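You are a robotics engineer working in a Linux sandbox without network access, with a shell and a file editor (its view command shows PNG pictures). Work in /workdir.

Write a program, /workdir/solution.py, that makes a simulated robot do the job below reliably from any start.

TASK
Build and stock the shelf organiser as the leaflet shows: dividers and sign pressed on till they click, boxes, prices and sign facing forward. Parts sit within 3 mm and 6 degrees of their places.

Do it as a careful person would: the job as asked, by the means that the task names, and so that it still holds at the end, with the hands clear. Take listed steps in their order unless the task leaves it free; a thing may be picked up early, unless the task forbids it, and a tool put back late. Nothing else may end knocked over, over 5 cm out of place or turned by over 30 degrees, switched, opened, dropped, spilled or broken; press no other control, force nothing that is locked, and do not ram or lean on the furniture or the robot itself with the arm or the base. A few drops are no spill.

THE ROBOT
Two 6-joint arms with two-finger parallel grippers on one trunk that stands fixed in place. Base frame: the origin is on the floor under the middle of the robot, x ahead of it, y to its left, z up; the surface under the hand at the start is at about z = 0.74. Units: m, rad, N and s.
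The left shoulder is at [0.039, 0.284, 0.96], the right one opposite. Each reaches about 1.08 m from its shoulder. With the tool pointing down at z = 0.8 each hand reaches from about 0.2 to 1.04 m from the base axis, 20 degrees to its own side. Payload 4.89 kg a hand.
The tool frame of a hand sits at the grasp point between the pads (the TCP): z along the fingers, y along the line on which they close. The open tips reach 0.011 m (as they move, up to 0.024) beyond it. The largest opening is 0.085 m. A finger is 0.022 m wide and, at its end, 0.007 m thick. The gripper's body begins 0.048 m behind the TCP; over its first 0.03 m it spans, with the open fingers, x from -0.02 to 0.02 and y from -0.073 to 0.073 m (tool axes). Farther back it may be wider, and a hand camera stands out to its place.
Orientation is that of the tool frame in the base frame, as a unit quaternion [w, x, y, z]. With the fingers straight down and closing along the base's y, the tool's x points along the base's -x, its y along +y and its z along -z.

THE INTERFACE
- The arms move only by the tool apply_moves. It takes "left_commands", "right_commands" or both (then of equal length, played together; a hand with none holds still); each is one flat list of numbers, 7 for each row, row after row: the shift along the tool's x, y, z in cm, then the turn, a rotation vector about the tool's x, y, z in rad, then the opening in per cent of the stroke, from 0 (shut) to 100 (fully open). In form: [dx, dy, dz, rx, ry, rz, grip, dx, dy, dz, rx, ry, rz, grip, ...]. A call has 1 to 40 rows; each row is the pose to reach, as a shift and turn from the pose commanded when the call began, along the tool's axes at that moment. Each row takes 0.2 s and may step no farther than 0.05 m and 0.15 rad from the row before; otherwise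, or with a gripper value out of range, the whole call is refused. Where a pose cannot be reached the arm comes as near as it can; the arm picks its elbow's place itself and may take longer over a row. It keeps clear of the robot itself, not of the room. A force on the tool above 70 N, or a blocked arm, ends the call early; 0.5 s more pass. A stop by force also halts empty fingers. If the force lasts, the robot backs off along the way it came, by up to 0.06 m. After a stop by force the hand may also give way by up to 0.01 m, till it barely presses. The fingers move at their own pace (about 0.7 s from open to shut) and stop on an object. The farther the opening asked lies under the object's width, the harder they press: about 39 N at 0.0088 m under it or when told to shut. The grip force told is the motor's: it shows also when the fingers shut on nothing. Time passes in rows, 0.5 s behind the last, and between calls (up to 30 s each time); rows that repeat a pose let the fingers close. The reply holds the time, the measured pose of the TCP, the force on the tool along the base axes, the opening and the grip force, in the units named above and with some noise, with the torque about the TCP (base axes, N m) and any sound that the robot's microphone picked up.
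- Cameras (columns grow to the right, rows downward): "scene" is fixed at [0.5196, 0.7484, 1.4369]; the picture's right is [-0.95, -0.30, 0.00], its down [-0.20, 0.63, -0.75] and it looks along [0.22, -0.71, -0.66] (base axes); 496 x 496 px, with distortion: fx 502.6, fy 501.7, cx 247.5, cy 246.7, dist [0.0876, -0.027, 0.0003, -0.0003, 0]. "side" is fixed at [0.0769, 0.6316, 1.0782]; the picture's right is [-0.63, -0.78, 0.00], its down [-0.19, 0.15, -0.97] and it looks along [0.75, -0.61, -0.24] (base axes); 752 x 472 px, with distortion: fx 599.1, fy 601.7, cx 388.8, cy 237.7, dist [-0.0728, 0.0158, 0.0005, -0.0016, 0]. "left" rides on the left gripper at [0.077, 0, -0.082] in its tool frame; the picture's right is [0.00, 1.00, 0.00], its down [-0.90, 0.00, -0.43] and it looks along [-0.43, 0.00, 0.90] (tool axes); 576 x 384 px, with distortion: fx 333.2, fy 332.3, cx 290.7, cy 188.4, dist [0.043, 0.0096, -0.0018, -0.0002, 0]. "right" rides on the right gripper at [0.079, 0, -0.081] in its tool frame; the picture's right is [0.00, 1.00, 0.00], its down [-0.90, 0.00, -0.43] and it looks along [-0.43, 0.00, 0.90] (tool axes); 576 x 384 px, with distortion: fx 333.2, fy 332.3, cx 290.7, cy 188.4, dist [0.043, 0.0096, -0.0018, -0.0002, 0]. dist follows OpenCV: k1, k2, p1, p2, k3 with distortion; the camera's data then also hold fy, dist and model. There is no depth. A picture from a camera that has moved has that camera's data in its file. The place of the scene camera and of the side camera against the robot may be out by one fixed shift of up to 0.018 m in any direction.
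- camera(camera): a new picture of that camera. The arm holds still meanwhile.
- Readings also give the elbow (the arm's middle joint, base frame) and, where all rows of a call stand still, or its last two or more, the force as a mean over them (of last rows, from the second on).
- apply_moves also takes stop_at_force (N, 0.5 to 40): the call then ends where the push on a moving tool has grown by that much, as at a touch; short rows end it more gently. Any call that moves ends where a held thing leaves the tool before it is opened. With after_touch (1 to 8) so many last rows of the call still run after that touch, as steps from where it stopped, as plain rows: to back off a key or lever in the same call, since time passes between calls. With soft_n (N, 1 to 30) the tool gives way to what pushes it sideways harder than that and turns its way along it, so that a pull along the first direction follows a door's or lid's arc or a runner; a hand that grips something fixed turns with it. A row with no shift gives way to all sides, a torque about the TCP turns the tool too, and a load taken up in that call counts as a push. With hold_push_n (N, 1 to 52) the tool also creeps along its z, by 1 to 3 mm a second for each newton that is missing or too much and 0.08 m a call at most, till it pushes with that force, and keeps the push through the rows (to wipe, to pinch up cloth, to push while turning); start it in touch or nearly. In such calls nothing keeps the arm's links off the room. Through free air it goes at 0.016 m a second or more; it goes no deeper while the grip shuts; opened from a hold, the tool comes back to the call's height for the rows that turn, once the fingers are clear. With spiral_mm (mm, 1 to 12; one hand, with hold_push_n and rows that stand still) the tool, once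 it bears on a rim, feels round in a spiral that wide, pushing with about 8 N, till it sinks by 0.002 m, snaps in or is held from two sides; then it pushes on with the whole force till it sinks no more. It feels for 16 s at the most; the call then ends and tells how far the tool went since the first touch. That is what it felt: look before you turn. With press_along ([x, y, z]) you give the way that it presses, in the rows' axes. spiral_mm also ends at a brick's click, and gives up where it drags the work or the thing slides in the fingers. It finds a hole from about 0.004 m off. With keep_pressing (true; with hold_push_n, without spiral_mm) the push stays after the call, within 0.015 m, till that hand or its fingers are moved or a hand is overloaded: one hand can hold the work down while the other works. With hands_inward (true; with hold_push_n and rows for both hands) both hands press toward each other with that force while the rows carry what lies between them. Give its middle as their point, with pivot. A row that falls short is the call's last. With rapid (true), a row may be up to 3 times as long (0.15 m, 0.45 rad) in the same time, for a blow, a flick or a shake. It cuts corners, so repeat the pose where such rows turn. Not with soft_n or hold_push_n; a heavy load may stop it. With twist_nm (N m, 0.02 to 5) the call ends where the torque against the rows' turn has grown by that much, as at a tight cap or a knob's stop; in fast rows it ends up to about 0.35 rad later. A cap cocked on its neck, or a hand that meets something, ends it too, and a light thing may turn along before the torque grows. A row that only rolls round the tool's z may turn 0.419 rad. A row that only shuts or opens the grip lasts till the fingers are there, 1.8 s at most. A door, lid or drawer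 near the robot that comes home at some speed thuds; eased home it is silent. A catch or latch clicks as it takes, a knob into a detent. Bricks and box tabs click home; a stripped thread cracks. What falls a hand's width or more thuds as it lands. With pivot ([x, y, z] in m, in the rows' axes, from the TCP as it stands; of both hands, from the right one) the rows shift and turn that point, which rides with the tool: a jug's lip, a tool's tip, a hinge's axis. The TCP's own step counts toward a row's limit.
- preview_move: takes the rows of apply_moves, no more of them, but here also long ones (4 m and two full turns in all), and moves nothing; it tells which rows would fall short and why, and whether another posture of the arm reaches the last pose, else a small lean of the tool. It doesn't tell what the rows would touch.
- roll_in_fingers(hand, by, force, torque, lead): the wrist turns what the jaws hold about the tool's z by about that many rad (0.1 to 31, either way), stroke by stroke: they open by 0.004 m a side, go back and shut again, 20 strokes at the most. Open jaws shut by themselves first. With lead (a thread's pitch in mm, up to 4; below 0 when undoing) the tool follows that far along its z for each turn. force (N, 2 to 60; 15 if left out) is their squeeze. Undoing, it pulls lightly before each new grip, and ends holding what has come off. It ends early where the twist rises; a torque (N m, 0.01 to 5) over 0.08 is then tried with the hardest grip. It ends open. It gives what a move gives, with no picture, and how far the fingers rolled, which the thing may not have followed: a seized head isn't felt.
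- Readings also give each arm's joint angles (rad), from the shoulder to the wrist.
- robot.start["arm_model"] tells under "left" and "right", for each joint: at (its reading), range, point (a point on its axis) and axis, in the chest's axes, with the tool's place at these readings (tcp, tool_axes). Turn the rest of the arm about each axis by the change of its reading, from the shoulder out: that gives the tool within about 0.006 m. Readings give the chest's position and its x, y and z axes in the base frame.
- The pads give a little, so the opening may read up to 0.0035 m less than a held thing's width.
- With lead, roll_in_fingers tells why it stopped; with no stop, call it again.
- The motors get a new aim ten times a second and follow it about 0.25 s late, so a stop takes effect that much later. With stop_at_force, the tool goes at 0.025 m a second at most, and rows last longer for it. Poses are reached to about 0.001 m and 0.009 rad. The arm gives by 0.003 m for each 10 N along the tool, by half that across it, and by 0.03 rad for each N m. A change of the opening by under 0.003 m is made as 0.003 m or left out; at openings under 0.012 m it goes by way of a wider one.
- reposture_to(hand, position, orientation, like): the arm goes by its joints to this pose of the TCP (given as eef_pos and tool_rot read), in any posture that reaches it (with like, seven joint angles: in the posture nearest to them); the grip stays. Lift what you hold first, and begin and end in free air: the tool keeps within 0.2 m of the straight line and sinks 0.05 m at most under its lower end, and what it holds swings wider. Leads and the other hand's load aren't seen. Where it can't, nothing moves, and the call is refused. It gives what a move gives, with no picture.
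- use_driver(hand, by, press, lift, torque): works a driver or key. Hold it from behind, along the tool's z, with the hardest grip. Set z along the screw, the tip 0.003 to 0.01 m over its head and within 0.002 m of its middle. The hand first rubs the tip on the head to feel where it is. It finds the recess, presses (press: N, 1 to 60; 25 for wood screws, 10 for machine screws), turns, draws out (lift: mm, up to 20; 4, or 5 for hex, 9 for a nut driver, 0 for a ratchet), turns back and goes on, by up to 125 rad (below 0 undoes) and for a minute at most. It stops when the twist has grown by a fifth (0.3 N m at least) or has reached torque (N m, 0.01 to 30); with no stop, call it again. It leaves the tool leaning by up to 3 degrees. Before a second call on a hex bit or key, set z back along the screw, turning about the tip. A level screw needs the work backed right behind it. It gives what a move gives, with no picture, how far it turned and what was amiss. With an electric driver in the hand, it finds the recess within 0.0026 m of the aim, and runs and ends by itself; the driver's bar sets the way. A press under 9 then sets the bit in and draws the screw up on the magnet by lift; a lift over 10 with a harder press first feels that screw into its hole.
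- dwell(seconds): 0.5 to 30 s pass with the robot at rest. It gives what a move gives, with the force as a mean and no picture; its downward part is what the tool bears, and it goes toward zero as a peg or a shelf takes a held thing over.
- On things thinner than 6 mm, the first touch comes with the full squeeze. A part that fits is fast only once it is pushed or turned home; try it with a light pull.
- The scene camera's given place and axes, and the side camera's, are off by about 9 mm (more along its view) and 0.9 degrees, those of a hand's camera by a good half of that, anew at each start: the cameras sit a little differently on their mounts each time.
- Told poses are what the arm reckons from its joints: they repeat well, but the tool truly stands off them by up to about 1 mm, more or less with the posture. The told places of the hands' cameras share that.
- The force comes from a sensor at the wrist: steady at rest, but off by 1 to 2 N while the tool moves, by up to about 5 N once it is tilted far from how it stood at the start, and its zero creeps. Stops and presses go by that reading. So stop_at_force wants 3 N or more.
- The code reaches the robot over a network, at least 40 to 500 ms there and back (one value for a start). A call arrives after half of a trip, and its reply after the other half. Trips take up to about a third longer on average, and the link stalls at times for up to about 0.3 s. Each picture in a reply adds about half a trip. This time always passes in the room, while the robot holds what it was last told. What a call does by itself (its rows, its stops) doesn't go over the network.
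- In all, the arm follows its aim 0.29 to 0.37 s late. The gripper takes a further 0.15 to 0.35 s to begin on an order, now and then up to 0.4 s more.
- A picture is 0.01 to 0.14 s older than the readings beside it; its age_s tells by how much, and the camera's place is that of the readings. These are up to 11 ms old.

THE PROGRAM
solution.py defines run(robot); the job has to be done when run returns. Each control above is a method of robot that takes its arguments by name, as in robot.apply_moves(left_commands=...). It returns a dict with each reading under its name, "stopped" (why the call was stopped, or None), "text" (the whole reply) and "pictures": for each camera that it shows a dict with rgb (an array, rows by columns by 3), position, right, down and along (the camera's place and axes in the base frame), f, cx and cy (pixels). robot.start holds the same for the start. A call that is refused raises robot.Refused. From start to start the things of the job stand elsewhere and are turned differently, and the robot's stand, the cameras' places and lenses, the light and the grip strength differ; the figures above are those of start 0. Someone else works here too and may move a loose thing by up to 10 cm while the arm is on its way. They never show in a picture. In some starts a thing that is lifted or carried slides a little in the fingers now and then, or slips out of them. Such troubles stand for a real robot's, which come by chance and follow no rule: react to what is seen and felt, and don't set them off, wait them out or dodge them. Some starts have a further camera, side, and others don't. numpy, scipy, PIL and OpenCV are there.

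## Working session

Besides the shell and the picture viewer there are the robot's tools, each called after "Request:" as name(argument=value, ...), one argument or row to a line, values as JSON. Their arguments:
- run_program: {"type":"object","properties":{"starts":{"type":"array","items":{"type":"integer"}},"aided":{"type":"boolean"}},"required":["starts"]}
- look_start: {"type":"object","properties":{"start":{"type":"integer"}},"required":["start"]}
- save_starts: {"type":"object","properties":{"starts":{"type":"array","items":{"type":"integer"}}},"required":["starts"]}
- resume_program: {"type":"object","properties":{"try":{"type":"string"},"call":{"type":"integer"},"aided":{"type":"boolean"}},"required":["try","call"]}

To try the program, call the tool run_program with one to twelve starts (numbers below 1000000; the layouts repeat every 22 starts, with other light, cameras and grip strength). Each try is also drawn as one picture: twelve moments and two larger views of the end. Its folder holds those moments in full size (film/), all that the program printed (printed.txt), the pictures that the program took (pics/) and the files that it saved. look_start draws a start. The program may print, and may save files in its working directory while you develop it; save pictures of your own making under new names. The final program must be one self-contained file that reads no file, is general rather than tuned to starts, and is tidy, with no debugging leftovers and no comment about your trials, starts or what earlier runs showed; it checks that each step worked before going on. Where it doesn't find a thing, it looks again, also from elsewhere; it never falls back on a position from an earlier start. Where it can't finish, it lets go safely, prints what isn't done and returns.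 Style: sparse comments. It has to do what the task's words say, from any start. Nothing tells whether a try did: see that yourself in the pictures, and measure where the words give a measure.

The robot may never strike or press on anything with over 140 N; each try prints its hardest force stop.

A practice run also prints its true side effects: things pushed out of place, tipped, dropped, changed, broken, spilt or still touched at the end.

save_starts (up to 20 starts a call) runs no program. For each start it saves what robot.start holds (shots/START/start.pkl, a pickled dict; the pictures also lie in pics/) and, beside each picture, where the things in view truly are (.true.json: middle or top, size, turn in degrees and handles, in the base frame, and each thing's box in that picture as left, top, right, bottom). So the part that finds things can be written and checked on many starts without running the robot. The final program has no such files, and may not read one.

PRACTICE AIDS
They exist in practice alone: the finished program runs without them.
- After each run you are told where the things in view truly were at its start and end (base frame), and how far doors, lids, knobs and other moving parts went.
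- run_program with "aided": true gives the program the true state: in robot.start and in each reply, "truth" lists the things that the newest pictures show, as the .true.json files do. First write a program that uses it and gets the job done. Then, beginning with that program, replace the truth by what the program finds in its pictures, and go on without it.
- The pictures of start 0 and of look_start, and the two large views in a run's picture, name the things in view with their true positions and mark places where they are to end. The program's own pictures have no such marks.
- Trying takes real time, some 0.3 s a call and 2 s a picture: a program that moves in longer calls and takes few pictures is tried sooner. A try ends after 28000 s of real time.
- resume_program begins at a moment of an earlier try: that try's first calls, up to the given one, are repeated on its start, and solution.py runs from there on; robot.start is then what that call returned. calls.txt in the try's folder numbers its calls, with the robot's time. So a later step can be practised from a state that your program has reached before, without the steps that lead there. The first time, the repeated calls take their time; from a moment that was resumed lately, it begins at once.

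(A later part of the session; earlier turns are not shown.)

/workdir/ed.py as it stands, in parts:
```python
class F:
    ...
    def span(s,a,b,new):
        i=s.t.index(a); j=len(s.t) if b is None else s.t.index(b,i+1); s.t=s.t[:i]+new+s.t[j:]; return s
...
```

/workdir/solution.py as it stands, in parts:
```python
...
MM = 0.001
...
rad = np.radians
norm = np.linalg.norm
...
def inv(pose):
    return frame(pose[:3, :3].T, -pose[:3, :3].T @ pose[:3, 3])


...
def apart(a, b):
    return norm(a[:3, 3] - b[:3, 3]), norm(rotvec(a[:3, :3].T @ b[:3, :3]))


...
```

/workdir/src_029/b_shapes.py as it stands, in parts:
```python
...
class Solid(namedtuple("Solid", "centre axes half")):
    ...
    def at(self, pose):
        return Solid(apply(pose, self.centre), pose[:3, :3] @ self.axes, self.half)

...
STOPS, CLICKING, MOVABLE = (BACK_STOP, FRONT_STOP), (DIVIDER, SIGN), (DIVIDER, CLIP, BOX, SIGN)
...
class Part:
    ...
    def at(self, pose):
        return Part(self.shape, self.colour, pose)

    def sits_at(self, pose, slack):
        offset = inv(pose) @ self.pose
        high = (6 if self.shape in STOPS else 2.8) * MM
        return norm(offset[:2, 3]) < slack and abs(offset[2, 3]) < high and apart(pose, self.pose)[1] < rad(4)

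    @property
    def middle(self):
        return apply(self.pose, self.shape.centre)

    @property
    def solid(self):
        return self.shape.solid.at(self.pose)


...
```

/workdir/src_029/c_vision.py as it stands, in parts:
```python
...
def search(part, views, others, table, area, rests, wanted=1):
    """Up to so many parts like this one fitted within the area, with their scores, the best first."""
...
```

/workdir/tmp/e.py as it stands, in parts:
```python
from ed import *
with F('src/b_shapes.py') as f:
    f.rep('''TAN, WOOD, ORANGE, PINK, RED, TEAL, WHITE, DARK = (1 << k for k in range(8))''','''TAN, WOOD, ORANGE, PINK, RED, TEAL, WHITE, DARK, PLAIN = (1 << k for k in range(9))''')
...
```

```bash
cd /workdir && cat > t42.py <<'EOF'
import glob,re,numpy as np,collections
D=collections.defaultdict(list)
for d in glob.glob('runs/02[789]_*'):
    for l in open(d+'/log.txt'):
        m=re.search(r'\] done ((?:v\d+ )+)\[(.*?)\]\[(.*?)\] ([\d.]+) (.*?)( TRUE \[(.*?)\].*)?\s*$',l)
        if m:
            k=m[5].strip(); k=k if 'stop' in k else k.split()[-1]
            e=np.array(m[2].split(),float); D[k].append([*e,float(m[4]),m[1].count('v')])
            if 'stop' in k and abs(e[2])>2.5: print(d[5:],l.strip()[:150])
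for k,v in D.items():
    v=np.array(v); print(k,len(v),'z pct',np.percentile(v[:,2],[0,1,50,99,100]).round(1),'xy 50/95/max',np.percentile(np.hypot(v[:,0],v[:,1]),[50,95,100]).round(1),'score min/5%',np.percentile(v[:,3],[0,5]).round(2))
EOF
python3 t42.py
```

```text
027_start43 [448 855s] done v90 v91 [ 0.3  0.6 21.9][-0.  -0.  -0.2] 0.64 front stop
027_start42 [361 790s] done v75 v76 [-0.8  0.4 -3.5][ 0.  -0.   0.1] 0.85 front stop
027_start42 [384 836s] done v80 v81 [-0.7  0.5 -3.5][-0.   0.   0.2] 0.89 front stop
028_start50 [401 771s] done v83 v84 v85 v86 [ 0.  -3.2 -3.5][-0.   0.   2.7] 0.68 front stop
028_start50 [435 843s] done v92 v93 v94 v95 [-0.1 -2.3 -3.2][-0.   0.   2.5] 0.66 front stop
028_start49 [340 653s] done v71 v72 [-0.2 -0.6 -4.1][ 0.   0.  -0.2] 0.66 front stop
028_start49 [363 694s] done v76 v77 [ 0.5 -0.3 -3.8][ 0. -0. -0.] 0.61 front stop
028_start49 [386 734s] done v81 v82 [-0.7  0.7 -3.4][-0.   0.   0.3] 0.67 front stop
028_start52 [354 695s] done v73 v74 [ 0.5 -0.3 -3.9][ 0.   0.  -0.7] 0.82 front stop
027_start47 [354 832s] done v72 v73 [-0.5 -0.2  3.1][ 0.  -0.   0.5] 0.75 back stop
027_start41 [331 654s] done v68 v69 [0.5 0.1 3. ][-0.   0.   0.5] 0.86 back stop
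029_start39 [1074 3039s] done v231 v232 [ 1.2 -1.3 -5.6][ 0.   0.  -0.3] 0.79 front stop TRUE [-0.3  1.2 -0. ] yaw 179.0 tilt 0
029_start39 [1244 3556s] done v267 v268 v269 v270 [ 0.7 -0.8 -3.9][-0.   0.  -0.1] 0.75 front stop TRUE [0.6 0.8 0. ] yaw 0.0 tilt 0
029_start37 [962 2245s] done v208 v209 v210 v211 [-1.   0.4 -4.3][0.  0.  0.6] 0.73 front stop TRUE [-0.8  0.2  0. ] yaw 0.0 tilt 180
028_start58 [440 914s] done v92 v93 [-0.4  0.8 -3.6][ 0.  -0.  -0.3] 0.76 front stop
028_start58 [499 1030s] done v104 v105 v106 v107 [-0.6 -0.4 -4.1][ 0.  -0.  -0.8] 0.78 front stop
back stop 221 z pct [-1.7 -1.5 -0.7  2.4  3.1] xy 50/95/max [0.5 0.9 2.6] score min/5% [0.64 0.71]
front stop 155 z pct [-5.6 -4.2 -0.5  1.  21.9] xy 50/95/max [0.5 4.  6.6] score min/5% [0.52 0.66]
clip 367 z pct [-1.6 -1.1 -0.5  0.1  1.1] xy 50/95/max [0.5 1.1 3.9] score min/5% [0.68 0.8 ]
box 529 z pct [-1.2 -1.  -0.5 -0.   0.3] xy 50/95/max [0.8 1.8 5.4] score min/5% [0.75 0.81]
```

```bash
cd /workdir && export OMP_NUM_THREADS=1 && cat > e_.py <<'EOF'
from ed import *
with F('src/b_shapes.py') as f:
    f.span("        offset = inv(pose) @ self.pose","    @property\n    def middle",'''        offset = self.middle - self.at(pose).middle
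        low, high = (-6, 3.5) if self.shape in STOPS else (-2.8, 2.8)
        return norm(offset[:2]) < slack and low < offset[2] / MM < high and apart(pose, self.pose)[1] < rad(4)

''')
EOF
python3 e_.py && python3 build.py final && python3 unused.py && awk 'length>120' solution.py; timeout 300 python3 t6.py '[3]' | cut -c1-200; rm -rf src_030; cp -r src src_030; grep -n "#" solution.py | grep -v -- "-----" | cut -c1-140
```

```text
once: ['__str__', '__len__', 'numpy']
evidence {'level'}
attrs never read set()
3 cpu 32 sim 1128 D2.1/5 di:l60 di:l60 di:l0 di:l60 di:l0 di:l0 di:l15 di:l60 di:l0 ba:l0 ba:l15 ba:l30 fr:l0 fr:l0 fr:l0 pr:r15 pr:r30 pr:l0 pr:r0 bo:l15 bo:r30 bo:r15 bo:l0 bo:r15 bo:r0 si:r40 si:l3
729:# The cosine of the most glancing view in which a glossy face keeps its colours.
1303:# Rounds of a search: the offset of a fresh overview, if any; how far off to look; the score that will do.
1886:# Steps before which the parts that are not clicked on are inspected.
```

Request:
run_program(
  starts=[60,61,62,63,64,65,66,67,68,69,70,80],
)

```text
start 60: the program ran to its end; ended at 1793 s after 823 calls; force stops 0; side effects: none; picture: runs/030_start60/film.png
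truly, at the start (base frame, m): shelf organiser base middle [0.84, 0.095, 0.75], turned 90.0 degrees; clear front stop middle [0.674, 0.414, 0.776], turned -92.0 degrees; clear front stop middle [0.719, 0.412, 0.776], turned -92.0 degrees; clear front stop middle [0.764, 0.41, 0.776], turned -92.0 degrees; grey back stop middle [0.672, 0.31, 0.786], turned -92.0 degrees; grey back stop middle [0.717, 0.308, 0.786], turned -92.0 degrees; grey back stop middle [0.762, 0.306, 0.786], turned -92.0 degrees; pink rose mask box middle [1.084, -0.175, 0.8], turned -137.0 degrees; pink rose mask box middle [0.668, -0.277, 0.8], turned 142.0 degrees; pink price clip middle [0.654, 0.045, 0.758], turned 77.0 degrees; teal sea spray box middle [0.86, -0.272, 0.8], turned -108.0 degrees; teal sea spray box middle [0.789, -0.169, 0.8], turned 43.0 degrees; teal price clip middle [0.885, -0.1, 0.758], turned 142.0 degrees; orange ginger tonic box middle [0.709, -0.132, 0.8], turned -77.0 degrees; orange ginger tonic box middle [0.747, -0.297, 0.8], turned 75.0 degrees; orange price clip middle [0.722, -0.407, 0.758], turned -173.0 degrees
truly, at the end (base frame, m): shelf organiser base middle [0.825, 0.08, 0.75], turned 89.0 degrees; clear front stop middle [0.899, 0.163, 0.784], turned -91.0 degrees; clear front stop middle [0.898, 0.079, 0.784], turned 89.0 degrees; clear front stop middle [0.898, -0.007, 0.784], turned 89.0 degrees; grey back stop middle [0.787, 0.165, 0.794], turned 89.0 degrees; grey back stop middle [0.787, 0.079, 0.794], turned 89.0 degrees; grey back stop middle [0.786, -0.006, 0.794], turned 89.0 degrees; pink rose mask box middle [0.864, -0.006, 0.812], turned 90.0 degrees; pink rose mask box middle [0.814, -0.004, 0.812], turned 90.0 degrees; pink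 price clip middle [0.898, -0.006, 0.808], turned 89.0 degrees; teal sea spray box middle [0.865, 0.08, 0.812], turned 89.0 degrees; teal sea spray box middle [0.815, 0.079, 0.812], turned 89.0 degrees; teal price clip middle [0.898, 0.078, 0.808], turned 90.0 degrees; orange ginger tonic box middle [0.817, 0.165, 0.812], turned 89.0 degrees; orange ginger tonic box middle [0.866, 0.163, 0.812], turned 89.0 degrees; orange price clip middle [0.899, 0.164, 0.808], turned 89.0 degrees
The organiser is built and stocked.

start 61: the program ran to its end; ended at 2326 s after 932 calls; force stops 0; side effects: none; picture: runs/030_start61/film.png
truly, at the start (base frame, m): shelf organiser base middle [0.875, 0.107, 0.75], turned -15.0 degrees; clear front stop middle [0.712, 0.504, 0.776], turned -90.0 degrees; clear front stop middle [0.757, 0.504, 0.776], turned -90.0 degrees; clear front stop middle [0.802, 0.504, 0.776], turned -90.0 degrees; grey back stop middle [0.713, 0.4, 0.786], turned -90.0 degrees; grey back stop middle [0.758, 0.4, 0.786], turned -90.0 degrees; grey back stop middle [0.803, 0.4, 0.786], turned -90.0 degrees; pink rose mask box middle [0.668, -0.226, 0.8], turned -160.0 degrees; pink rose mask box middle [0.953, -0.344, 0.8], turned -132.0 degrees; pink price clip middle [0.649, -0.018, 0.758], turned -92.0 degrees; teal sea spray box middle [1.02, -0.147, 0.8], turned 4.0 degrees; teal sea spray box middle [0.735, -0.123, 0.8], turned 122.0 degrees; teal price clip middle [0.666, 0.08, 0.758], turned 151.0 degrees; orange ginger tonic box middle [0.704, -0.349, 0.8], turned 13.0 degrees; orange ginger tonic box middle [0.758, -0.223, 0.8], turned -118.0 degrees; orange price clip middle [0.891, -0.209, 0.758], turned -42.0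 degrees
truly, at the end (base frame, m): shelf organiser base middle [0.771, 0.122, 0.75], turned -11.0 degrees; clear front stop middle [0.675, 0.065, 0.784], turned 169.0 degrees; clear front stop middle [0.758, 0.049, 0.784], turned -11.0 degrees; clear front stop middle [0.842, 0.034, 0.784], turned 170.0 degrees; grey back stop middle [0.695, 0.175, 0.794], turned 169.0 degrees; grey back stop middle [0.862, 0.143, 0.794], turned 169.0 degrees; grey back stop middle [0.778, 0.16, 0.794], turned 169.0 degrees; pink rose mask box middle [0.689, 0.147, 0.812], turned -10.0 degrees; pink rose mask box middle [0.681, 0.099, 0.812], turned -10.0 degrees; pink price clip middle [0.674, 0.065, 0.808], turned -11.0 degrees; teal sea spray box middle [0.763, 0.083, 0.812], turned -10.0 degrees; teal sea spray box middle [0.773, 0.132, 0.812], turned -11.0 degrees; teal price clip middle [0.758, 0.049, 0.808], turned -11.0 degrees; orange ginger tonic box middle [0.847, 0.066, 0.812], turned -10.0 degrees; orange ginger tonic box middle [0.857, 0.116, 0.812], turned -10.0 degrees; orange price clip middle [0.841, 0.034, 0.808], turned -11.0 degrees
the front stop is not where it was; trying again
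The organiser is built and stocked.

start 62: the program ran to its end; ended at 1742 s after 834 calls; force stops 0; side effects: none; picture: runs/030_start62/film.png
truly, at the start (base frame, m): shelf organiser base middle [0.848, 0.052, 0.75], turned -91.0 degrees; clear front stop middle [0.661, 0.369, 0.776], turned -80.0 degrees; clear front stop middle [0.705, 0.377, 0.776], turned -80.0 degrees; clear front stop middle [0.749, 0.385, 0.776], turned -80.0 degrees; grey back stop middle [0.681, 0.267, 0.786], turned -80.0 degrees; grey back stop middle [0.725, 0.275, 0.786], turned -80.0 degrees; grey back stop middle [0.769, 0.283, 0.786], turned -80.0 degrees; pink rose mask box middle [0.828, -0.325, 0.8], turned -143.0 degrees; pink rose mask box middle [0.783, -0.494, 0.8], turned 126.0 degrees; pink price clip middle [0.665, -0.125, 0.758], turned -97.0 degrees; teal sea spray box middle [0.876, -0.435, 0.8], turned 80.0 degrees; teal sea spray box middle [0.659, 0.126, 0.8], turned -146.0 degrees; teal price clip middle [0.688, -0.013, 0.758], turned 122.0 degrees; orange ginger tonic box middle [0.682, -0.279, 0.8], turned 114.0 degrees; orange ginger tonic box middle [1.005, -0.046, 0.8], turned -73.0 degrees; orange price clip middle [0.817, -0.243, 0.758], turned 68.0 degrees
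truly, at the end (base frame, m): shelf organiser base middle [0.818, 0.035, 0.75], turned -91.0 degrees; clear front stop middle [0.745, 0.037, 0.784], turned -91.0 degrees; clear front stop middle [0.746, 0.122, 0.784], turned -91.0 degrees; clear front stop middle [0.742, -0.048, 0.784], turned 89.0 degrees; grey back stop middle [0.854, -0.051, 0.794], turned -91.0 degrees; grey back stop middle [0.856, 0.034, 0.794], turned -91.0 degrees; grey back stop middle [0.857, 0.119, 0.794], turned -91.0 degrees; pink rose mask box middle [0.828, 0.119, 0.812], turned -91.0 degrees; pink rose mask box middle [0.779, 0.122, 0.812], turned -91.0 degrees; pink price clip middle [0.745, 0.122, 0.808], turned -91.0 degrees; teal sea spray box middle [0.778, 0.036, 0.812], turned -91.0 degrees; teal sea spray box middle [0.828, 0.036, 0.812], turned -91.0 degrees; teal price clip middle [0.745, 0.036, 0.808], turned -91.0 degrees; orange ginger tonic box middle [0.776, -0.049, 0.812], turned -92.0 degrees; orange ginger tonic box middle [0.826, -0.05, 0.812], turned -92.0 degrees; orange price clip middle [0.742, -0.048, 0.808], turned -92.0 degrees
the divider is not where it was; trying again
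the front stop is not where it was; trying again
The organiser is built and stocked.

start 63: the program ran to its end; ended at 2107 s after 953 calls; force stops 0; side effects: none; picture: runs/030_start63/film.png
truly, at the start (base frame, m): shelf organiser base middle [0.851, -0.05, 0.75], turned -91.0 degrees; clear front stop middle [0.668, 0.272, 0.776], turned -92.0 degrees; clear front stop middle [0.713, 0.27, 0.776], turned -92.0 degrees; clear front stop middle [0.758, 0.268, 0.776], turned -92.0 degrees; grey back stop middle [0.666, 0.168, 0.786], turned -92.0 degrees; grey back stop middle [0.711, 0.166, 0.786], turned -92.0 degrees; grey back stop middle [0.756, 0.164, 0.786], turned -92.0 degrees; pink rose mask box middle [0.763, -0.357, 0.8], turned -34.0 degrees; pink rose mask box middle [0.688, -0.154, 0.8], turned 140.0 degrees; pink price clip middle [0.785, -0.62, 0.758], turned 31.0 degrees; teal sea spray box middle [0.853, -0.505, 0.8], turned -72.0 degrees; teal sea spray box middle [0.663, -0.022, 0.8], turned 174.0 degrees; teal price clip middle [0.757, -0.473, 0.758], turned 102.0 degrees; orange ginger tonic box middle [0.674, -0.399, 0.8], turned -88.0 degrees; orange ginger tonic box middle [1.056, -0.365, 0.8], turned -93.0 degrees; orange price clip middle [0.766, -0.226, 0.758], turned -4.0 degrees
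truly, at the end (base frame, m): shelf organiser base middle [0.833, -0.063, 0.75], turned -90.0 degrees; clear front stop middle [0.758, -0.147, 0.784], turned 90.0 degrees; clear front stop middle [0.759, -0.063, 0.784], turned 90.0 degrees; clear front stop middle [0.759, 0.022, 0.784], turned 89.0 degrees; grey back stop middle [0.87, -0.149, 0.794], turned -90.0 degrees; grey back stop middle [0.871, -0.063, 0.794], turned -90.0 degrees; grey back stop middle [0.872, 0.021, 0.794], turned -90.0 degrees; pink rose mask box middle [0.793, 0.022, 0.812], turned -90.0 degrees; pink rose mask box middle [0.843, 0.021, 0.812], turned -91.0 degrees; pink price clip middle [0.759, 0.022, 0.808], turned -91.0 degrees; teal sea spray box middle [0.792, -0.063, 0.812], turned -90.0 degrees; teal sea spray box middle [0.842, -0.063, 0.812], turned -90.0 degrees; teal price clip middle [0.759, -0.062, 0.808], turned -90.0 degrees; orange ginger tonic box middle [0.84, -0.148, 0.812], turned -91.0 degrees; orange ginger tonic box middle [0.792, -0.148, 0.812], turned -91.0 degrees; orange price clip middle [0.758, -0.147, 0.808], turned -90.0 degrees
the divider is not where it was; trying again
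the front stop is not where it was; trying again
the teal price clip is not in its place; trying again
the orange box slipped out of the fingers; trying again
The organiser is built and stocked.

start 64: the program ran to its end; ended at 1812 s after 866 calls; force stops 0; side effects: none; picture: runs/030_start64/film.png
truly, at the start (base frame, m): shelf organiser base middle [0.866, 0.087, 0.75], turned 167.0 degrees; clear front stop middle [0.647, 0.426, 0.776], turned -95.0 degrees; clear front stop middle [0.692, 0.421, 0.776], turned -95.0 degrees; clear front stop middle [0.737, 0.417, 0.776], turned -95.0 degrees; grey back stop middle [0.64, 0.322, 0.786], turned -95.0 degrees; grey back stop middle [0.685, 0.318, 0.786], turned -95.0 degrees; grey back stop middle [0.73, 0.314, 0.786], turned -95.0 degrees; pink rose mask box middle [0.68, -0.126, 0.8], turned -18.0 degrees; pink rose mask box middle [0.9, -0.095, 0.8], turned 179.0 degrees; pink price clip middle [0.742, -0.303, 0.758], turned -42.0 degrees; teal sea spray box middle [0.883, -0.248, 0.8], turned 162.0 degrees; teal sea spray box middle [0.792, -0.208, 0.8], turned 83.0 degrees; teal price clip middle [0.768, -0.07, 0.758], turned -12.0 degrees; orange ginger tonic box middle [0.918, -0.47, 0.8], turned 25.0 degrees; orange ginger tonic box middle [1.022, -0.199, 0.8], turned -72.0 degrees; orange price clip middle [0.761, -0.398, 0.758], turned -81.0 degrees
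truly, at the end (base frame, m): shelf organiser base middle [0.766, 0.131, 0.75], turned 162.0 degrees; clear front stop middle [0.707, 0.228, 0.784], turned 162.0 degrees; clear front stop middle [0.789, 0.201, 0.784], turned 162.0 degrees; clear front stop middle [0.869, 0.176, 0.784], turned 162.0 degrees; grey back stop middle [0.673, 0.121, 0.794], turned 162.0 degrees; grey back stop middle [0.755, 0.095, 0.794], turned 162.0 degrees; grey back stop middle [0.836, 0.069, 0.794], turned 162.0 degrees; pink rose mask box middle [0.859, 0.143, 0.812], turned 162.0 degrees; pink rose mask box middle [0.844, 0.096, 0.812], turned 162.0 degrees; pink price clip middle [0.869, 0.176, 0.808], turned 162.0 degrees; teal sea spray box middle [0.778, 0.17, 0.812], turned 163.0 degrees; teal sea spray box middle [0.763, 0.123, 0.812], turned 162.0 degrees; teal price clip middle [0.789, 0.202, 0.808], turned 162.0 degrees; orange ginger tonic box middle [0.682, 0.149, 0.812], turned 162.0 degrees; orange ginger tonic box middle [0.696, 0.197, 0.812], turned 162.0 degrees; orange price clip middle [0.708, 0.228, 0.808], turned 162.0 degrees
The organiser is built and stocked.

start 65: the program ran to its end; ended at 1829 s after 935 calls; force stops 0; side effects: none; picture: runs/030_start65/film.png
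truly, at the start (base frame, m): shelf organiser base middle [0.87, -0.009, 0.75], turned -91.0 degrees; clear front stop middle [0.664, 0.376, 0.776], turned -89.0 degrees; clear front stop middle [0.709, 0.377, 0.776], turned -89.0 degrees; clear front stop middle [0.754, 0.378, 0.776], turned -89.0 degrees; grey back stop middle [0.669, 0.272, 0.786], turned -89.0 degrees; grey back stop middle [0.714, 0.273, 0.786], turned -89.0 degrees; grey back stop middle [0.759, 0.274, 0.786], turned -89.0 degrees; pink rose mask box middle [0.732, -0.429, 0.8], turned -169.0 degrees; pink rose mask box middle [0.849, -0.495, 0.8], turned 53.0 degrees; pink price clip middle [0.71, -0.228, 0.758], turned 175.0 degrees; teal sea spray box middle [1.059, -0.277, 0.8], turned -41.0 degrees; teal sea spray box middle [0.685, 0.017, 0.8], turned -143.0 degrees; teal price clip middle [0.691, -0.078, 0.758], turned 158.0 degrees; orange ginger tonic box middle [0.652, -0.378, 0.8], turned 112.0 degrees; orange ginger tonic box middle [1.056, -0.133, 0.8], turned 158.0 degrees; orange price clip middle [0.716, -0.164, 0.758], turned 56.0 degrees
truly, at the end (base frame, m): shelf organiser base middle [0.831, 0.022, 0.75], turned -91.0 degrees; clear front stop middle [0.756, -0.062, 0.784], turned 89.0 degrees; clear front stop middle [0.758, 0.023, 0.784], turned 89.0 degrees; clear front stop middle [0.759, 0.107, 0.784], turned 89.0 degrees; grey back stop middle [0.869, -0.063, 0.794], turned -91.0 degrees; grey back stop middle [0.869, 0.022, 0.794], turned -91.0 degrees; grey back stop middle [0.871, 0.106, 0.794], turned -91.0 degrees; pink rose mask box middle [0.842, 0.108, 0.812], turned -91.0 degrees; pink rose mask box middle [0.792, 0.108, 0.812], turned -90.0 degrees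; pink price clip middle [0.758, 0.108, 0.808], turned -90.0 degrees; teal sea spray box middle [0.792, 0.023, 0.812], turned -91.0 degrees; teal sea spray box middle [0.841, 0.022, 0.812], turned -91.0 degrees; teal price clip middle [0.758, 0.022, 0.808], turned -91.0 degrees; orange ginger tonic box middle [0.79, -0.063, 0.812], turned -91.0 degrees; orange ginger tonic box middle [0.84, -0.063, 0.812], turned -91.0 degrees; orange price clip middle [0.756, -0.062, 0.808], turned -91.0 degrees
the pink price clip is not in its place; trying again
the teal box is not in its place; trying again
The organiser is built and stocked.

start 66: the program ran to its end; ended at 2620 s after 1083 calls; force stops 0; side effects: lanes teal0 on the floor; picture: runs/030_start66/film.png
truly, at the start (base frame, m): shelf organiser base middle [0.876, -0.032, 0.75], turned 95.0 degrees; clear front stop middle [0.656, 0.287, 0.776], turned -78.0 degrees; clear front stop middle [0.7, 0.296, 0.776], turned -78.0 degrees; clear front stop middle [0.744, 0.306, 0.776], turned -78.0 degrees; grey back stop middle [0.679, 0.186, 0.786], turned -78.0 degrees; grey back stop middle [0.723, 0.195, 0.786], turned -78.0 degrees; grey back stop middle [0.767, 0.204, 0.786], turned -78.0 degrees; pink rose mask box middle [1.038, -0.03, 0.8], turned 73.0 degrees; pink rose mask box middle [0.89, -0.409, 0.8], turned -115.0 degrees; pink price clip middle [0.805, -0.485, 0.758], turned -157.0 degrees; teal sea spray box middle [0.814, -0.555, 0.8], turned -115.0 degrees; teal sea spray box middle [0.716, -0.449, 0.8], turned -38.0 degrees; teal price clip middle [0.942, -0.23, 0.758], turned 91.0 degrees; orange ginger tonic box middle [0.681, -0.544, 0.8], turned 153.0 degrees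; orange ginger tonic box middle [0.776, -0.277, 0.8], turned 161.0 degrees; orange price clip middle [0.681, -0.105, 0.758], turned 64.0 degrees
truly, at the end (base frame, m): shelf organiser base middle [0.766, -0.042, 0.75], turned 84.0 degrees; clear front stop middle [0.849, 0.034, 0.784], turned -96.0 degrees; clear front stop middle [0.839, -0.05, 0.784], turned -96.0 degrees; clear front stop middle [0.83, -0.134, 0.784], turned -96.0 degrees; grey back stop middle [0.719, -0.121, 0.794], turned -96.0 degrees; grey back stop middle [0.729, -0.037, 0.794], turned -96.0 degrees; grey back stop middle [0.738, 0.047, 0.794], turned -96.0 degrees; pink rose mask box middle [0.772, -0.299, 0.8], turned 59.0 degrees; pink rose mask box middle [0.89, -0.409, 0.8], turned -115.0 degrees; pink price clip middle [0.805, -0.485, 0.758], turned -157.0 degrees; teal sea spray box middle [0.327, -0.659, 0.027], turned 158.0 degrees; teal sea spray box middle [0.716, -0.449, 0.8], turned -38.0 degrees; teal price clip middle [0.942, -0.23, 0.758], turned 91.0 degrees; orange ginger tonic box middle [0.681, -0.544, 0.8], turned 153.0 degrees; orange ginger tonic box middle [0.798, -0.399, 0.8], turned -180.0 degrees; orange price clip middle [0.65, 0.074, 0.758], turned 30.0 degrees
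the teal box is not where it was; trying again
the teal box is not to be found; trying again
the teal box is not to be found; trying again
the teal box is not to be found; trying again
the teal box is not to be found; trying again
Stopped: there is no more headway.
Not in place: pink price clip, teal price clip, orange price clip, pink box, teal box, orange box, pink box, teal box, orange box, sign

start 67: the program ran to its end; ended at 1756 s after 783 calls; force stops 0; side effects: none; picture: runs/030_start67/film.png
truly, at the start (base frame, m): shelf organiser base middle [0.762, 0.111, 0.75], turned -14.0 degrees; clear front stop middle [0.661, 0.452, 0.776], turned -99.0 degrees; clear front stop middle [0.706, 0.445, 0.776], turned -99.0 degrees; clear front stop middle [0.75, 0.438, 0.776], turned -99.0 degrees; grey back stop middle [0.647, 0.349, 0.786], turned -99.0 degrees; grey back stop middle [0.692, 0.342, 0.786], turned -99.0 degrees; grey back stop middle [0.736, 0.335, 0.786], turned -99.0 degrees; pink rose mask box middle [0.972, 0.005, 0.8], turned 104.0 degrees; pink rose mask box middle [0.894, -0.466, 0.8], turned -106.0 degrees; pink price clip middle [0.664, -0.383, 0.758], turned 39.0 degrees; teal sea spray box middle [1.061, -0.167, 0.8], turned -52.0 degrees; teal sea spray box middle [0.786, -0.407, 0.8], turned 10.0 degrees; teal price clip middle [0.732, -0.182, 0.758], turned 170.0 degrees; orange ginger tonic box middle [0.735, -0.256, 0.8], turned -97.0 degrees; orange ginger tonic box middle [0.815, -0.108, 0.8], turned -66.0 degrees; orange price clip middle [0.624, -0.236, 0.758], turned 94.0 degrees
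truly, at the end (base frame, m): shelf organiser base middle [0.762, 0.111, 0.75], turned -14.0 degrees; clear front stop middle [0.828, 0.019, 0.784], turned 166.0 degrees; clear front stop middle [0.663, 0.06, 0.784], turned 166.0 degrees; clear front stop middle [0.745, 0.039, 0.784], turned 166.0 degrees; grey back stop middle [0.854, 0.128, 0.794], turned 166.0 degrees; grey back stop middle [0.689, 0.168, 0.794], turned 166.0 degrees; grey back stop middle [0.771, 0.148, 0.794], turned 166.0 degrees; pink rose mask box middle [0.681, 0.141, 0.812], turned -14.0 degrees; pink rose mask box middle [0.669, 0.093, 0.812], turned -14.0 degrees; pink price clip middle [0.662, 0.06, 0.808], turned -14.0 degrees; teal sea spray box middle [0.752, 0.071, 0.812], turned -13.0 degrees; teal sea spray box middle [0.764, 0.12, 0.812], turned -14.0 degrees; teal price clip middle [0.745, 0.039, 0.808], turned -13.0 degrees; orange ginger tonic box middle [0.835, 0.052, 0.812], turned -13.0 degrees; orange ginger tonic box middle [0.846, 0.1, 0.812], turned -13.0 degrees; orange price clip middle [0.827, 0.019, 0.808], turned -14.0 degrees
the teal box is not in its place; trying again
The organiser is built and stocked.

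start 68: the program ran to its end; ended at 1580 s after 800 calls; force stops 0; side effects: none; picture: runs/030_start68/film.png
truly, at the start (base frame, m): shelf organiser base middle [0.845, 0.07, 0.75], turned -90.0 degrees; clear front stop middle [0.701, 0.425, 0.776], turned -89.0 degrees; clear front stop middle [0.746, 0.426, 0.776], turned -89.0 degrees; clear front stop middle [0.791, 0.426, 0.776], turned -89.0 degrees; grey back stop middle [0.703, 0.321, 0.786], turned -89.0 degrees; grey back stop middle [0.748, 0.322, 0.786], turned -89.0 degrees; grey back stop middle [0.793, 0.322, 0.786], turned -89.0 degrees; pink rose mask box middle [0.835, -0.246, 0.8], turned 9.0 degrees; pink rose mask box middle [0.728, -0.34, 0.8], turned 112.0 degrees; pink price clip middle [0.741, -0.255, 0.758], turned 8.0 degrees; teal sea spray box middle [0.912, -0.405, 0.8], turned 121.0 degrees; teal sea spray box middle [0.804, -0.389, 0.8], turned 6.0 degrees; teal price clip middle [0.671, 0.131, 0.758], turned 59.0 degrees; orange ginger tonic box middle [0.879, -0.162, 0.8], turned -177.0 degrees; orange ginger tonic box middle [0.657, -0.032, 0.8], turned -133.0 degrees; orange price clip middle [0.725, -0.157, 0.758], turned -4.0 degrees
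truly, at the end (base frame, m): shelf organiser base middle [0.846, 0.07, 0.75], turned -90.0 degrees; clear front stop middle [0.771, -0.015, 0.784], turned 90.0 degrees; clear front stop middle [0.772, 0.071, 0.784], turned 90.0 degrees; clear front stop middle [0.772, 0.155, 0.784], turned 90.0 degrees; grey back stop middle [0.883, -0.016, 0.794], turned -90.0 degrees; grey back stop middle [0.884, 0.069, 0.794], turned 90.0 degrees; grey back stop middle [0.884, 0.154, 0.794], turned 89.0 degrees; pink rose mask box middle [0.855, 0.154, 0.812], turned -90.0 degrees; pink rose mask box middle [0.806, 0.155, 0.812], turned -91.0 degrees; pink price clip middle [0.772, 0.155, 0.808], turned -90.0 degrees; teal sea spray box middle [0.805, 0.07, 0.812], turned -90.0 degrees; teal sea spray box middle [0.856, 0.071, 0.812], turned -90.0 degrees; teal price clip middle [0.772, 0.07, 0.808], turned -90.0 degrees; orange ginger tonic box middle [0.854, -0.015, 0.812], turned -90.0 degrees; orange ginger tonic box middle [0.805, -0.016, 0.812], turned -90.0 degrees; orange price clip middle [0.771, -0.016, 0.808], turned -90.0 degrees
The organiser is built and stocked.

start 69: the program ran to its end; ended at 1711 s after 817 calls; force stops 0; side effects: none; picture: runs/030_start69/film.png
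truly, at the start (base frame, m): shelf organiser base middle [0.845, 0.1, 0.75], turned -90.0 degrees; clear front stop middle [0.685, 0.436, 0.776], turned -78.0 degrees; clear front stop middle [0.729, 0.445, 0.776], turned -78.0 degrees; clear front stop middle [0.772, 0.455, 0.776], turned -78.0 degrees; grey back stop middle [0.709, 0.335, 0.786], turned -78.0 degrees; grey back stop middle [0.753, 0.344, 0.786], turned -78.0 degrees; grey back stop middle [0.797, 0.354, 0.786], turned -78.0 degrees; pink rose mask box middle [0.784, -0.095, 0.8], turned 91.0 degrees; pink rose mask box middle [0.661, -0.196, 0.8], turned 35.0 degrees; pink price clip middle [1.017, -0.338, 0.758], turned -105.0 degrees; teal sea spray box middle [0.911, -0.223, 0.8], turned 159.0 degrees; teal sea spray box middle [0.756, -0.367, 0.8], turned -38.0 degrees; teal price clip middle [0.659, 0.011, 0.758], turned -93.0 degrees; orange ginger tonic box middle [0.822, -0.23, 0.8], turned 126.0 degrees; orange ginger tonic box middle [0.679, -0.069, 0.8], turned 57.0 degrees; orange price clip middle [0.759, -0.456, 0.758], turned 104.0 degrees
truly, at the end (base frame, m): shelf organiser base middle [0.845, 0.1, 0.75], turned -90.0 degrees; clear front stop middle [0.771, 0.099, 0.784], turned 90.0 degrees; clear front stop middle [0.771, 0.184, 0.784], turned 90.0 degrees; clear front stop middle [0.771, 0.015, 0.784], turned 90.0 degrees; grey back stop middle [0.883, 0.014, 0.794], turned 90.0 degrees; grey back stop middle [0.883, 0.1, 0.794], turned -90.0 degrees; grey back stop middle [0.884, 0.185, 0.794], turned -90.0 degrees; pink rose mask box middle [0.854, 0.185, 0.812], turned -90.0 degrees; pink rose mask box middle [0.805, 0.184, 0.812], turned -90.0 degrees; pink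 price clip middle [0.771, 0.185, 0.808], turned -91.0 degrees; teal sea spray box middle [0.854, 0.1, 0.812], turned -90.0 degrees; teal sea spray box middle [0.804, 0.1, 0.812], turned -90.0 degrees; teal price clip middle [0.77, 0.1, 0.808], turned -90.0 degrees; orange ginger tonic box middle [0.804, 0.014, 0.812], turned -90.0 degrees; orange ginger tonic box middle [0.853, 0.014, 0.812], turned -90.0 degrees; orange price clip middle [0.771, 0.015, 0.808], turned -90.0 degrees
The organiser is built and stocked.

start 70: the program ran to its end; ended at 2057 s after 868 calls; force stops 0; side effects: none; picture: runs/030_start70/film.png
truly, at the start (base frame, m): shelf organiser base middle [0.897, 0.041, 0.75], turned -115.0 degrees; clear front stop middle [0.695, 0.408, 0.776], turned -98.0 degrees; clear front stop middle [0.739, 0.402, 0.776], turned -98.0 degrees; clear front stop middle [0.784, 0.396, 0.776], turned -98.0 degrees; grey back stop middle [0.683, 0.305, 0.786], turned -98.0 degrees; grey back stop middle [0.727, 0.299, 0.786], turned -98.0 degrees; grey back stop middle [0.772, 0.293, 0.786], turned -98.0 degrees; pink rose mask box middle [0.685, -0.03, 0.8], turned 179.0 degrees; pink rose mask box middle [0.715, -0.489, 0.8], turned 9.0 degrees; pink price clip middle [0.695, -0.274, 0.758], turned -39.0 degrees; teal sea spray box middle [0.763, -0.372, 0.8], turned 17.0 degrees; teal sea spray box middle [0.657, 0.092, 0.8], turned 95.0 degrees; teal price clip middle [0.939, -0.41, 0.758], turned -138.0 degrees; orange ginger tonic box middle [0.696, -0.187, 0.8], turned -85.0 degrees; orange ginger tonic box middle [0.823, -0.236, 0.8], turned -135.0 degrees; orange price clip middle [0.702, -0.11, 0.758], turned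 -53.0 degrees
truly, at the end (base frame, m): shelf organiser base middle [0.808, 0.043, 0.75], turned -120.0 degrees; clear front stop middle [0.702, 0.007, 0.784], turned -120.0 degrees; clear front stop middle [0.744, 0.081, 0.784], turned -120.0 degrees; clear front stop middle [0.787, 0.153, 0.784], turned -120.0 degrees; grey back stop middle [0.799, -0.049, 0.794], turned -120.0 degrees; grey back stop middle [0.841, 0.024, 0.794], turned -120.0 degrees; grey back stop middle [0.884, 0.098, 0.794], turned -120.0 degrees; pink rose mask box middle [0.859, 0.113, 0.812], turned -120.0 degrees; pink rose mask box middle [0.814, 0.137, 0.812], turned -120.0 degrees; pink price clip middle [0.787, 0.153, 0.808], turned -120.0 degrees; teal sea spray box middle [0.774, 0.065, 0.812], turned -120.0 degrees; teal sea spray box middle [0.815, 0.038, 0.812], turned -120.0 degrees; teal price clip middle [0.743, 0.08, 0.808], turned -120.0 degrees; orange ginger tonic box middle [0.774, -0.034, 0.812], turned -120.0 degrees; orange ginger tonic box middle [0.729, -0.01, 0.812], turned -120.0 degrees; orange price clip middle [0.702, 0.007, 0.808], turned -120.0 degrees
the pink box is not in its place; trying again
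the pink box is not in its place; trying again
The organiser is built and stocked.

start 80: the program ran to its end; ended at 2055 s after 960 calls; force stops 0; side effects: none; picture: runs/030_start80/film.png
truly, at the start (base frame, m): shelf organiser base middle [0.912, 0.011, 0.75], turned 176.0 degrees; clear front stop middle [0.663, 0.286, 0.776], turned -71.0 degrees; clear front stop middle [0.705, 0.3, 0.776], turned -71.0 degrees; clear front stop middle [0.748, 0.315, 0.776], turned -71.0 degrees; grey back stop middle [0.698, 0.188, 0.786], turned -71.0 degrees; grey back stop middle [0.741, 0.203, 0.786], turned -71.0 degrees; grey back stop middle [0.783, 0.217, 0.786], turned -71.0 degrees; pink rose mask box middle [0.945, -0.168, 0.8], turned 123.0 degrees; pink rose mask box middle [0.787, -0.433, 0.8], turned -63.0 degrees; pink price clip middle [0.753, -0.522, 0.758], turned 69.0 degrees; teal sea spray box middle [0.734, -0.251, 0.8], turned 55.0 degrees; teal sea spray box middle [0.681, -0.075, 0.8], turned -89.0 degrees; teal price clip middle [0.779, -0.128, 0.758], turned 144.0 degrees; orange ginger tonic box middle [0.652, -0.204, 0.8], turned -167.0 degrees; orange ginger tonic box middle [0.832, -0.214, 0.8], turned 83.0 degrees; orange price clip middle [0.969, -0.472, 0.758], turned -168.0 degrees
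truly, at the end (base frame, m): shelf organiser base middle [0.77, 0.014, 0.75], turned 174.0 degrees; clear front stop middle [0.693, 0.096, 0.784], turned -6.0 degrees; clear front stop middle [0.778, 0.088, 0.784], turned -6.0 degrees; clear front stop middle [0.862, 0.079, 0.784], turned -6.0 degrees; grey back stop middle [0.766, -0.024, 0.794], turned -6.0 degrees; grey back stop middle [0.682, -0.015, 0.794], turned -6.0 degrees; grey back stop middle [0.85, -0.032, 0.794], turned -6.0 degrees; pink rose mask box middle [0.853, -0.004, 0.812], turned 175.0 degrees; pink rose mask box middle [0.858, 0.045, 0.812], turned 174.0 degrees; pink price clip middle [0.862, 0.079, 0.808], turned 175.0 degrees; teal sea spray box middle [0.775, 0.054, 0.812], turned 174.0 degrees; teal sea spray box middle [0.768, 0.004, 0.812], turned 174.0 degrees; teal price clip middle [0.777, 0.088, 0.808], turned 174.0 degrees; orange ginger tonic box middle [0.685, 0.013, 0.812], turned 175.0 degrees; orange ginger tonic box middle [0.69, 0.062, 0.812], turned 175.0 degrees; orange price clip middle [0.692, 0.096, 0.808], turned 175.0 degrees
the divider is not where it was; trying again
the pink box slipped out of the fingers; trying again
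The organiser is built and stocked.
```

```bash
cd /workdir; ls runs/030_start66 runs/030_start66/film; ls runs/030_start66/pics | wc -l; cat runs/030_start66/printed.txt | head; sed -n 1,4p runs/030_start66/calls.txt | cut -c1-200
```

```text
runs/030_start66:
calls.txt
film
film.png
pics
printed.txt
solution.py

runs/030_start66/film:
00_0s.png
01_53s.png
02_131s.png
03_243s.png
04_386s.png
05_601s.png
06_877s.png
07_1082s.png
08_1334s.png
09_1743s.png
10_2147s.png
11_2620s.png
708
the teal box is not where it was; trying again
the teal box is not to be found; trying again
the teal box is not to be found; trying again
the teal box is not to be found; trying again
the teal box is not to be found; trying again
Stopped: there is no more headway.
Not in place: pink price clip, teal price clip, orange price clip, pink box, teal box, orange box, pink box, teal box, orange box, sign
1 3.3 s apply_moves
2 7.5 s apply_moves
3 7.7 s camera
4 10.5 s apply_moves
```

View /workdir/runs/030_start66/film.png

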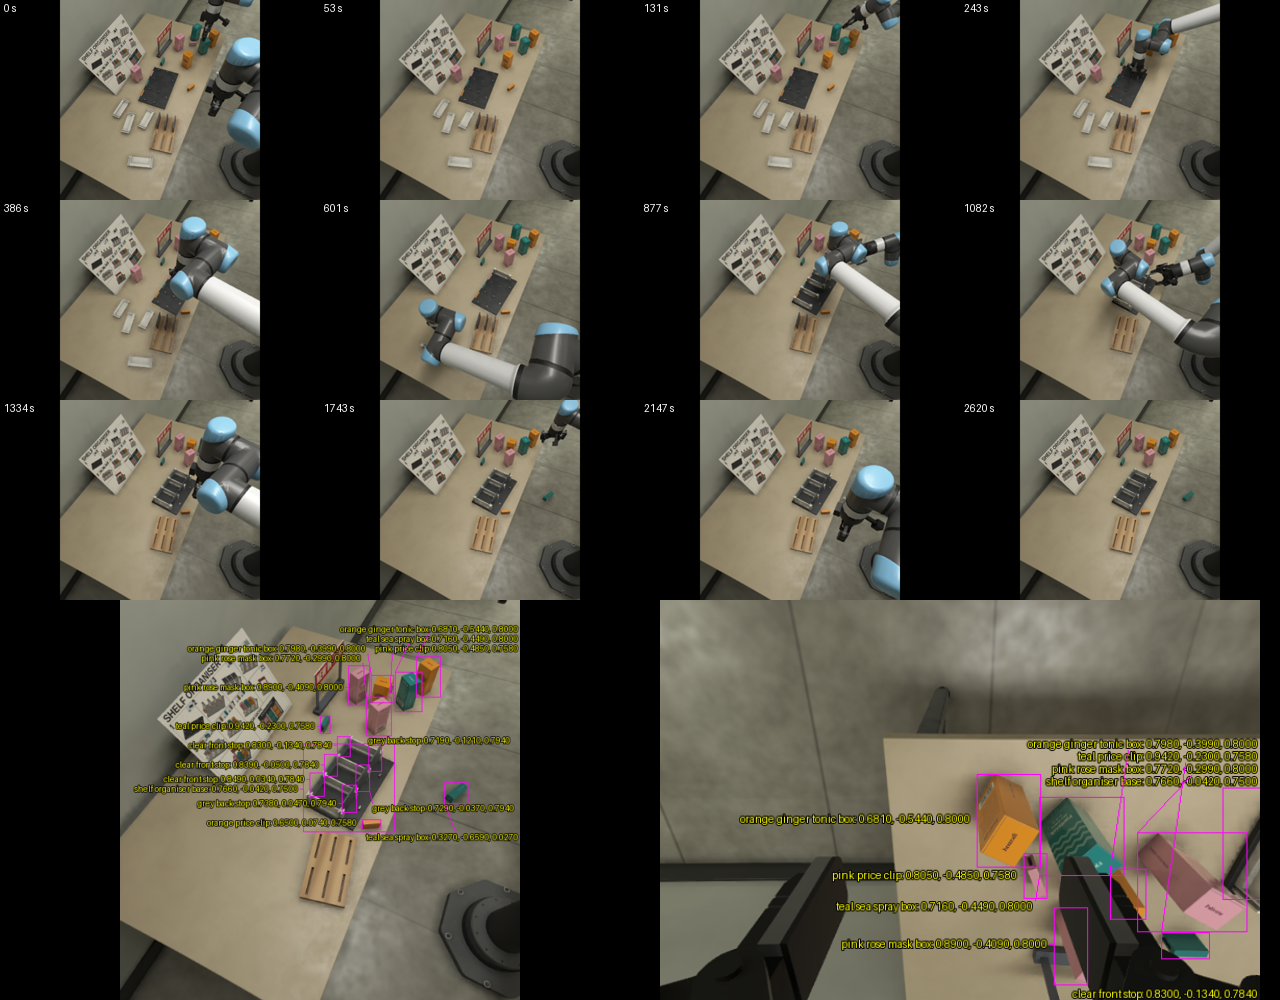

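```bash
cd /workdir; ls runs/030_start66; cat runs/030_start66/printed.txt; wc -l runs/030_start66/calls.txt; awk 'NR<5' runs/030_start66/calls.txt | cut -c1-250; wc -l src/*.py solution.py
```

```text
calls.txt
film
film.png
pics
printed.txt
solution.py
the teal box is not where it was; trying again
the teal box is not to be found; trying again
the teal box is not to be found; trying again
the teal box is not to be found; trying again
the teal box is not to be found; trying again
Stopped: there is no more headway.
Not in place: pink price clip, teal price clip, orange price clip, pink box, teal box, orange box, pink box, teal box, orange box, sign
1083 runs/030_start66/calls.txt
1 3.3 s apply_moves
2 7.5 s apply_moves
3 7.7 s camera
4 10.5 s apply_moves
   239 src/a_core.py
   217 src/b_shapes.py
   560 src/c_vision.py
   280 src/d_plan.py
   350 src/e_scene.py
   569 src/f_job.py
   130 src/z_dev.py
  2198 solution.py
  4543 total
```

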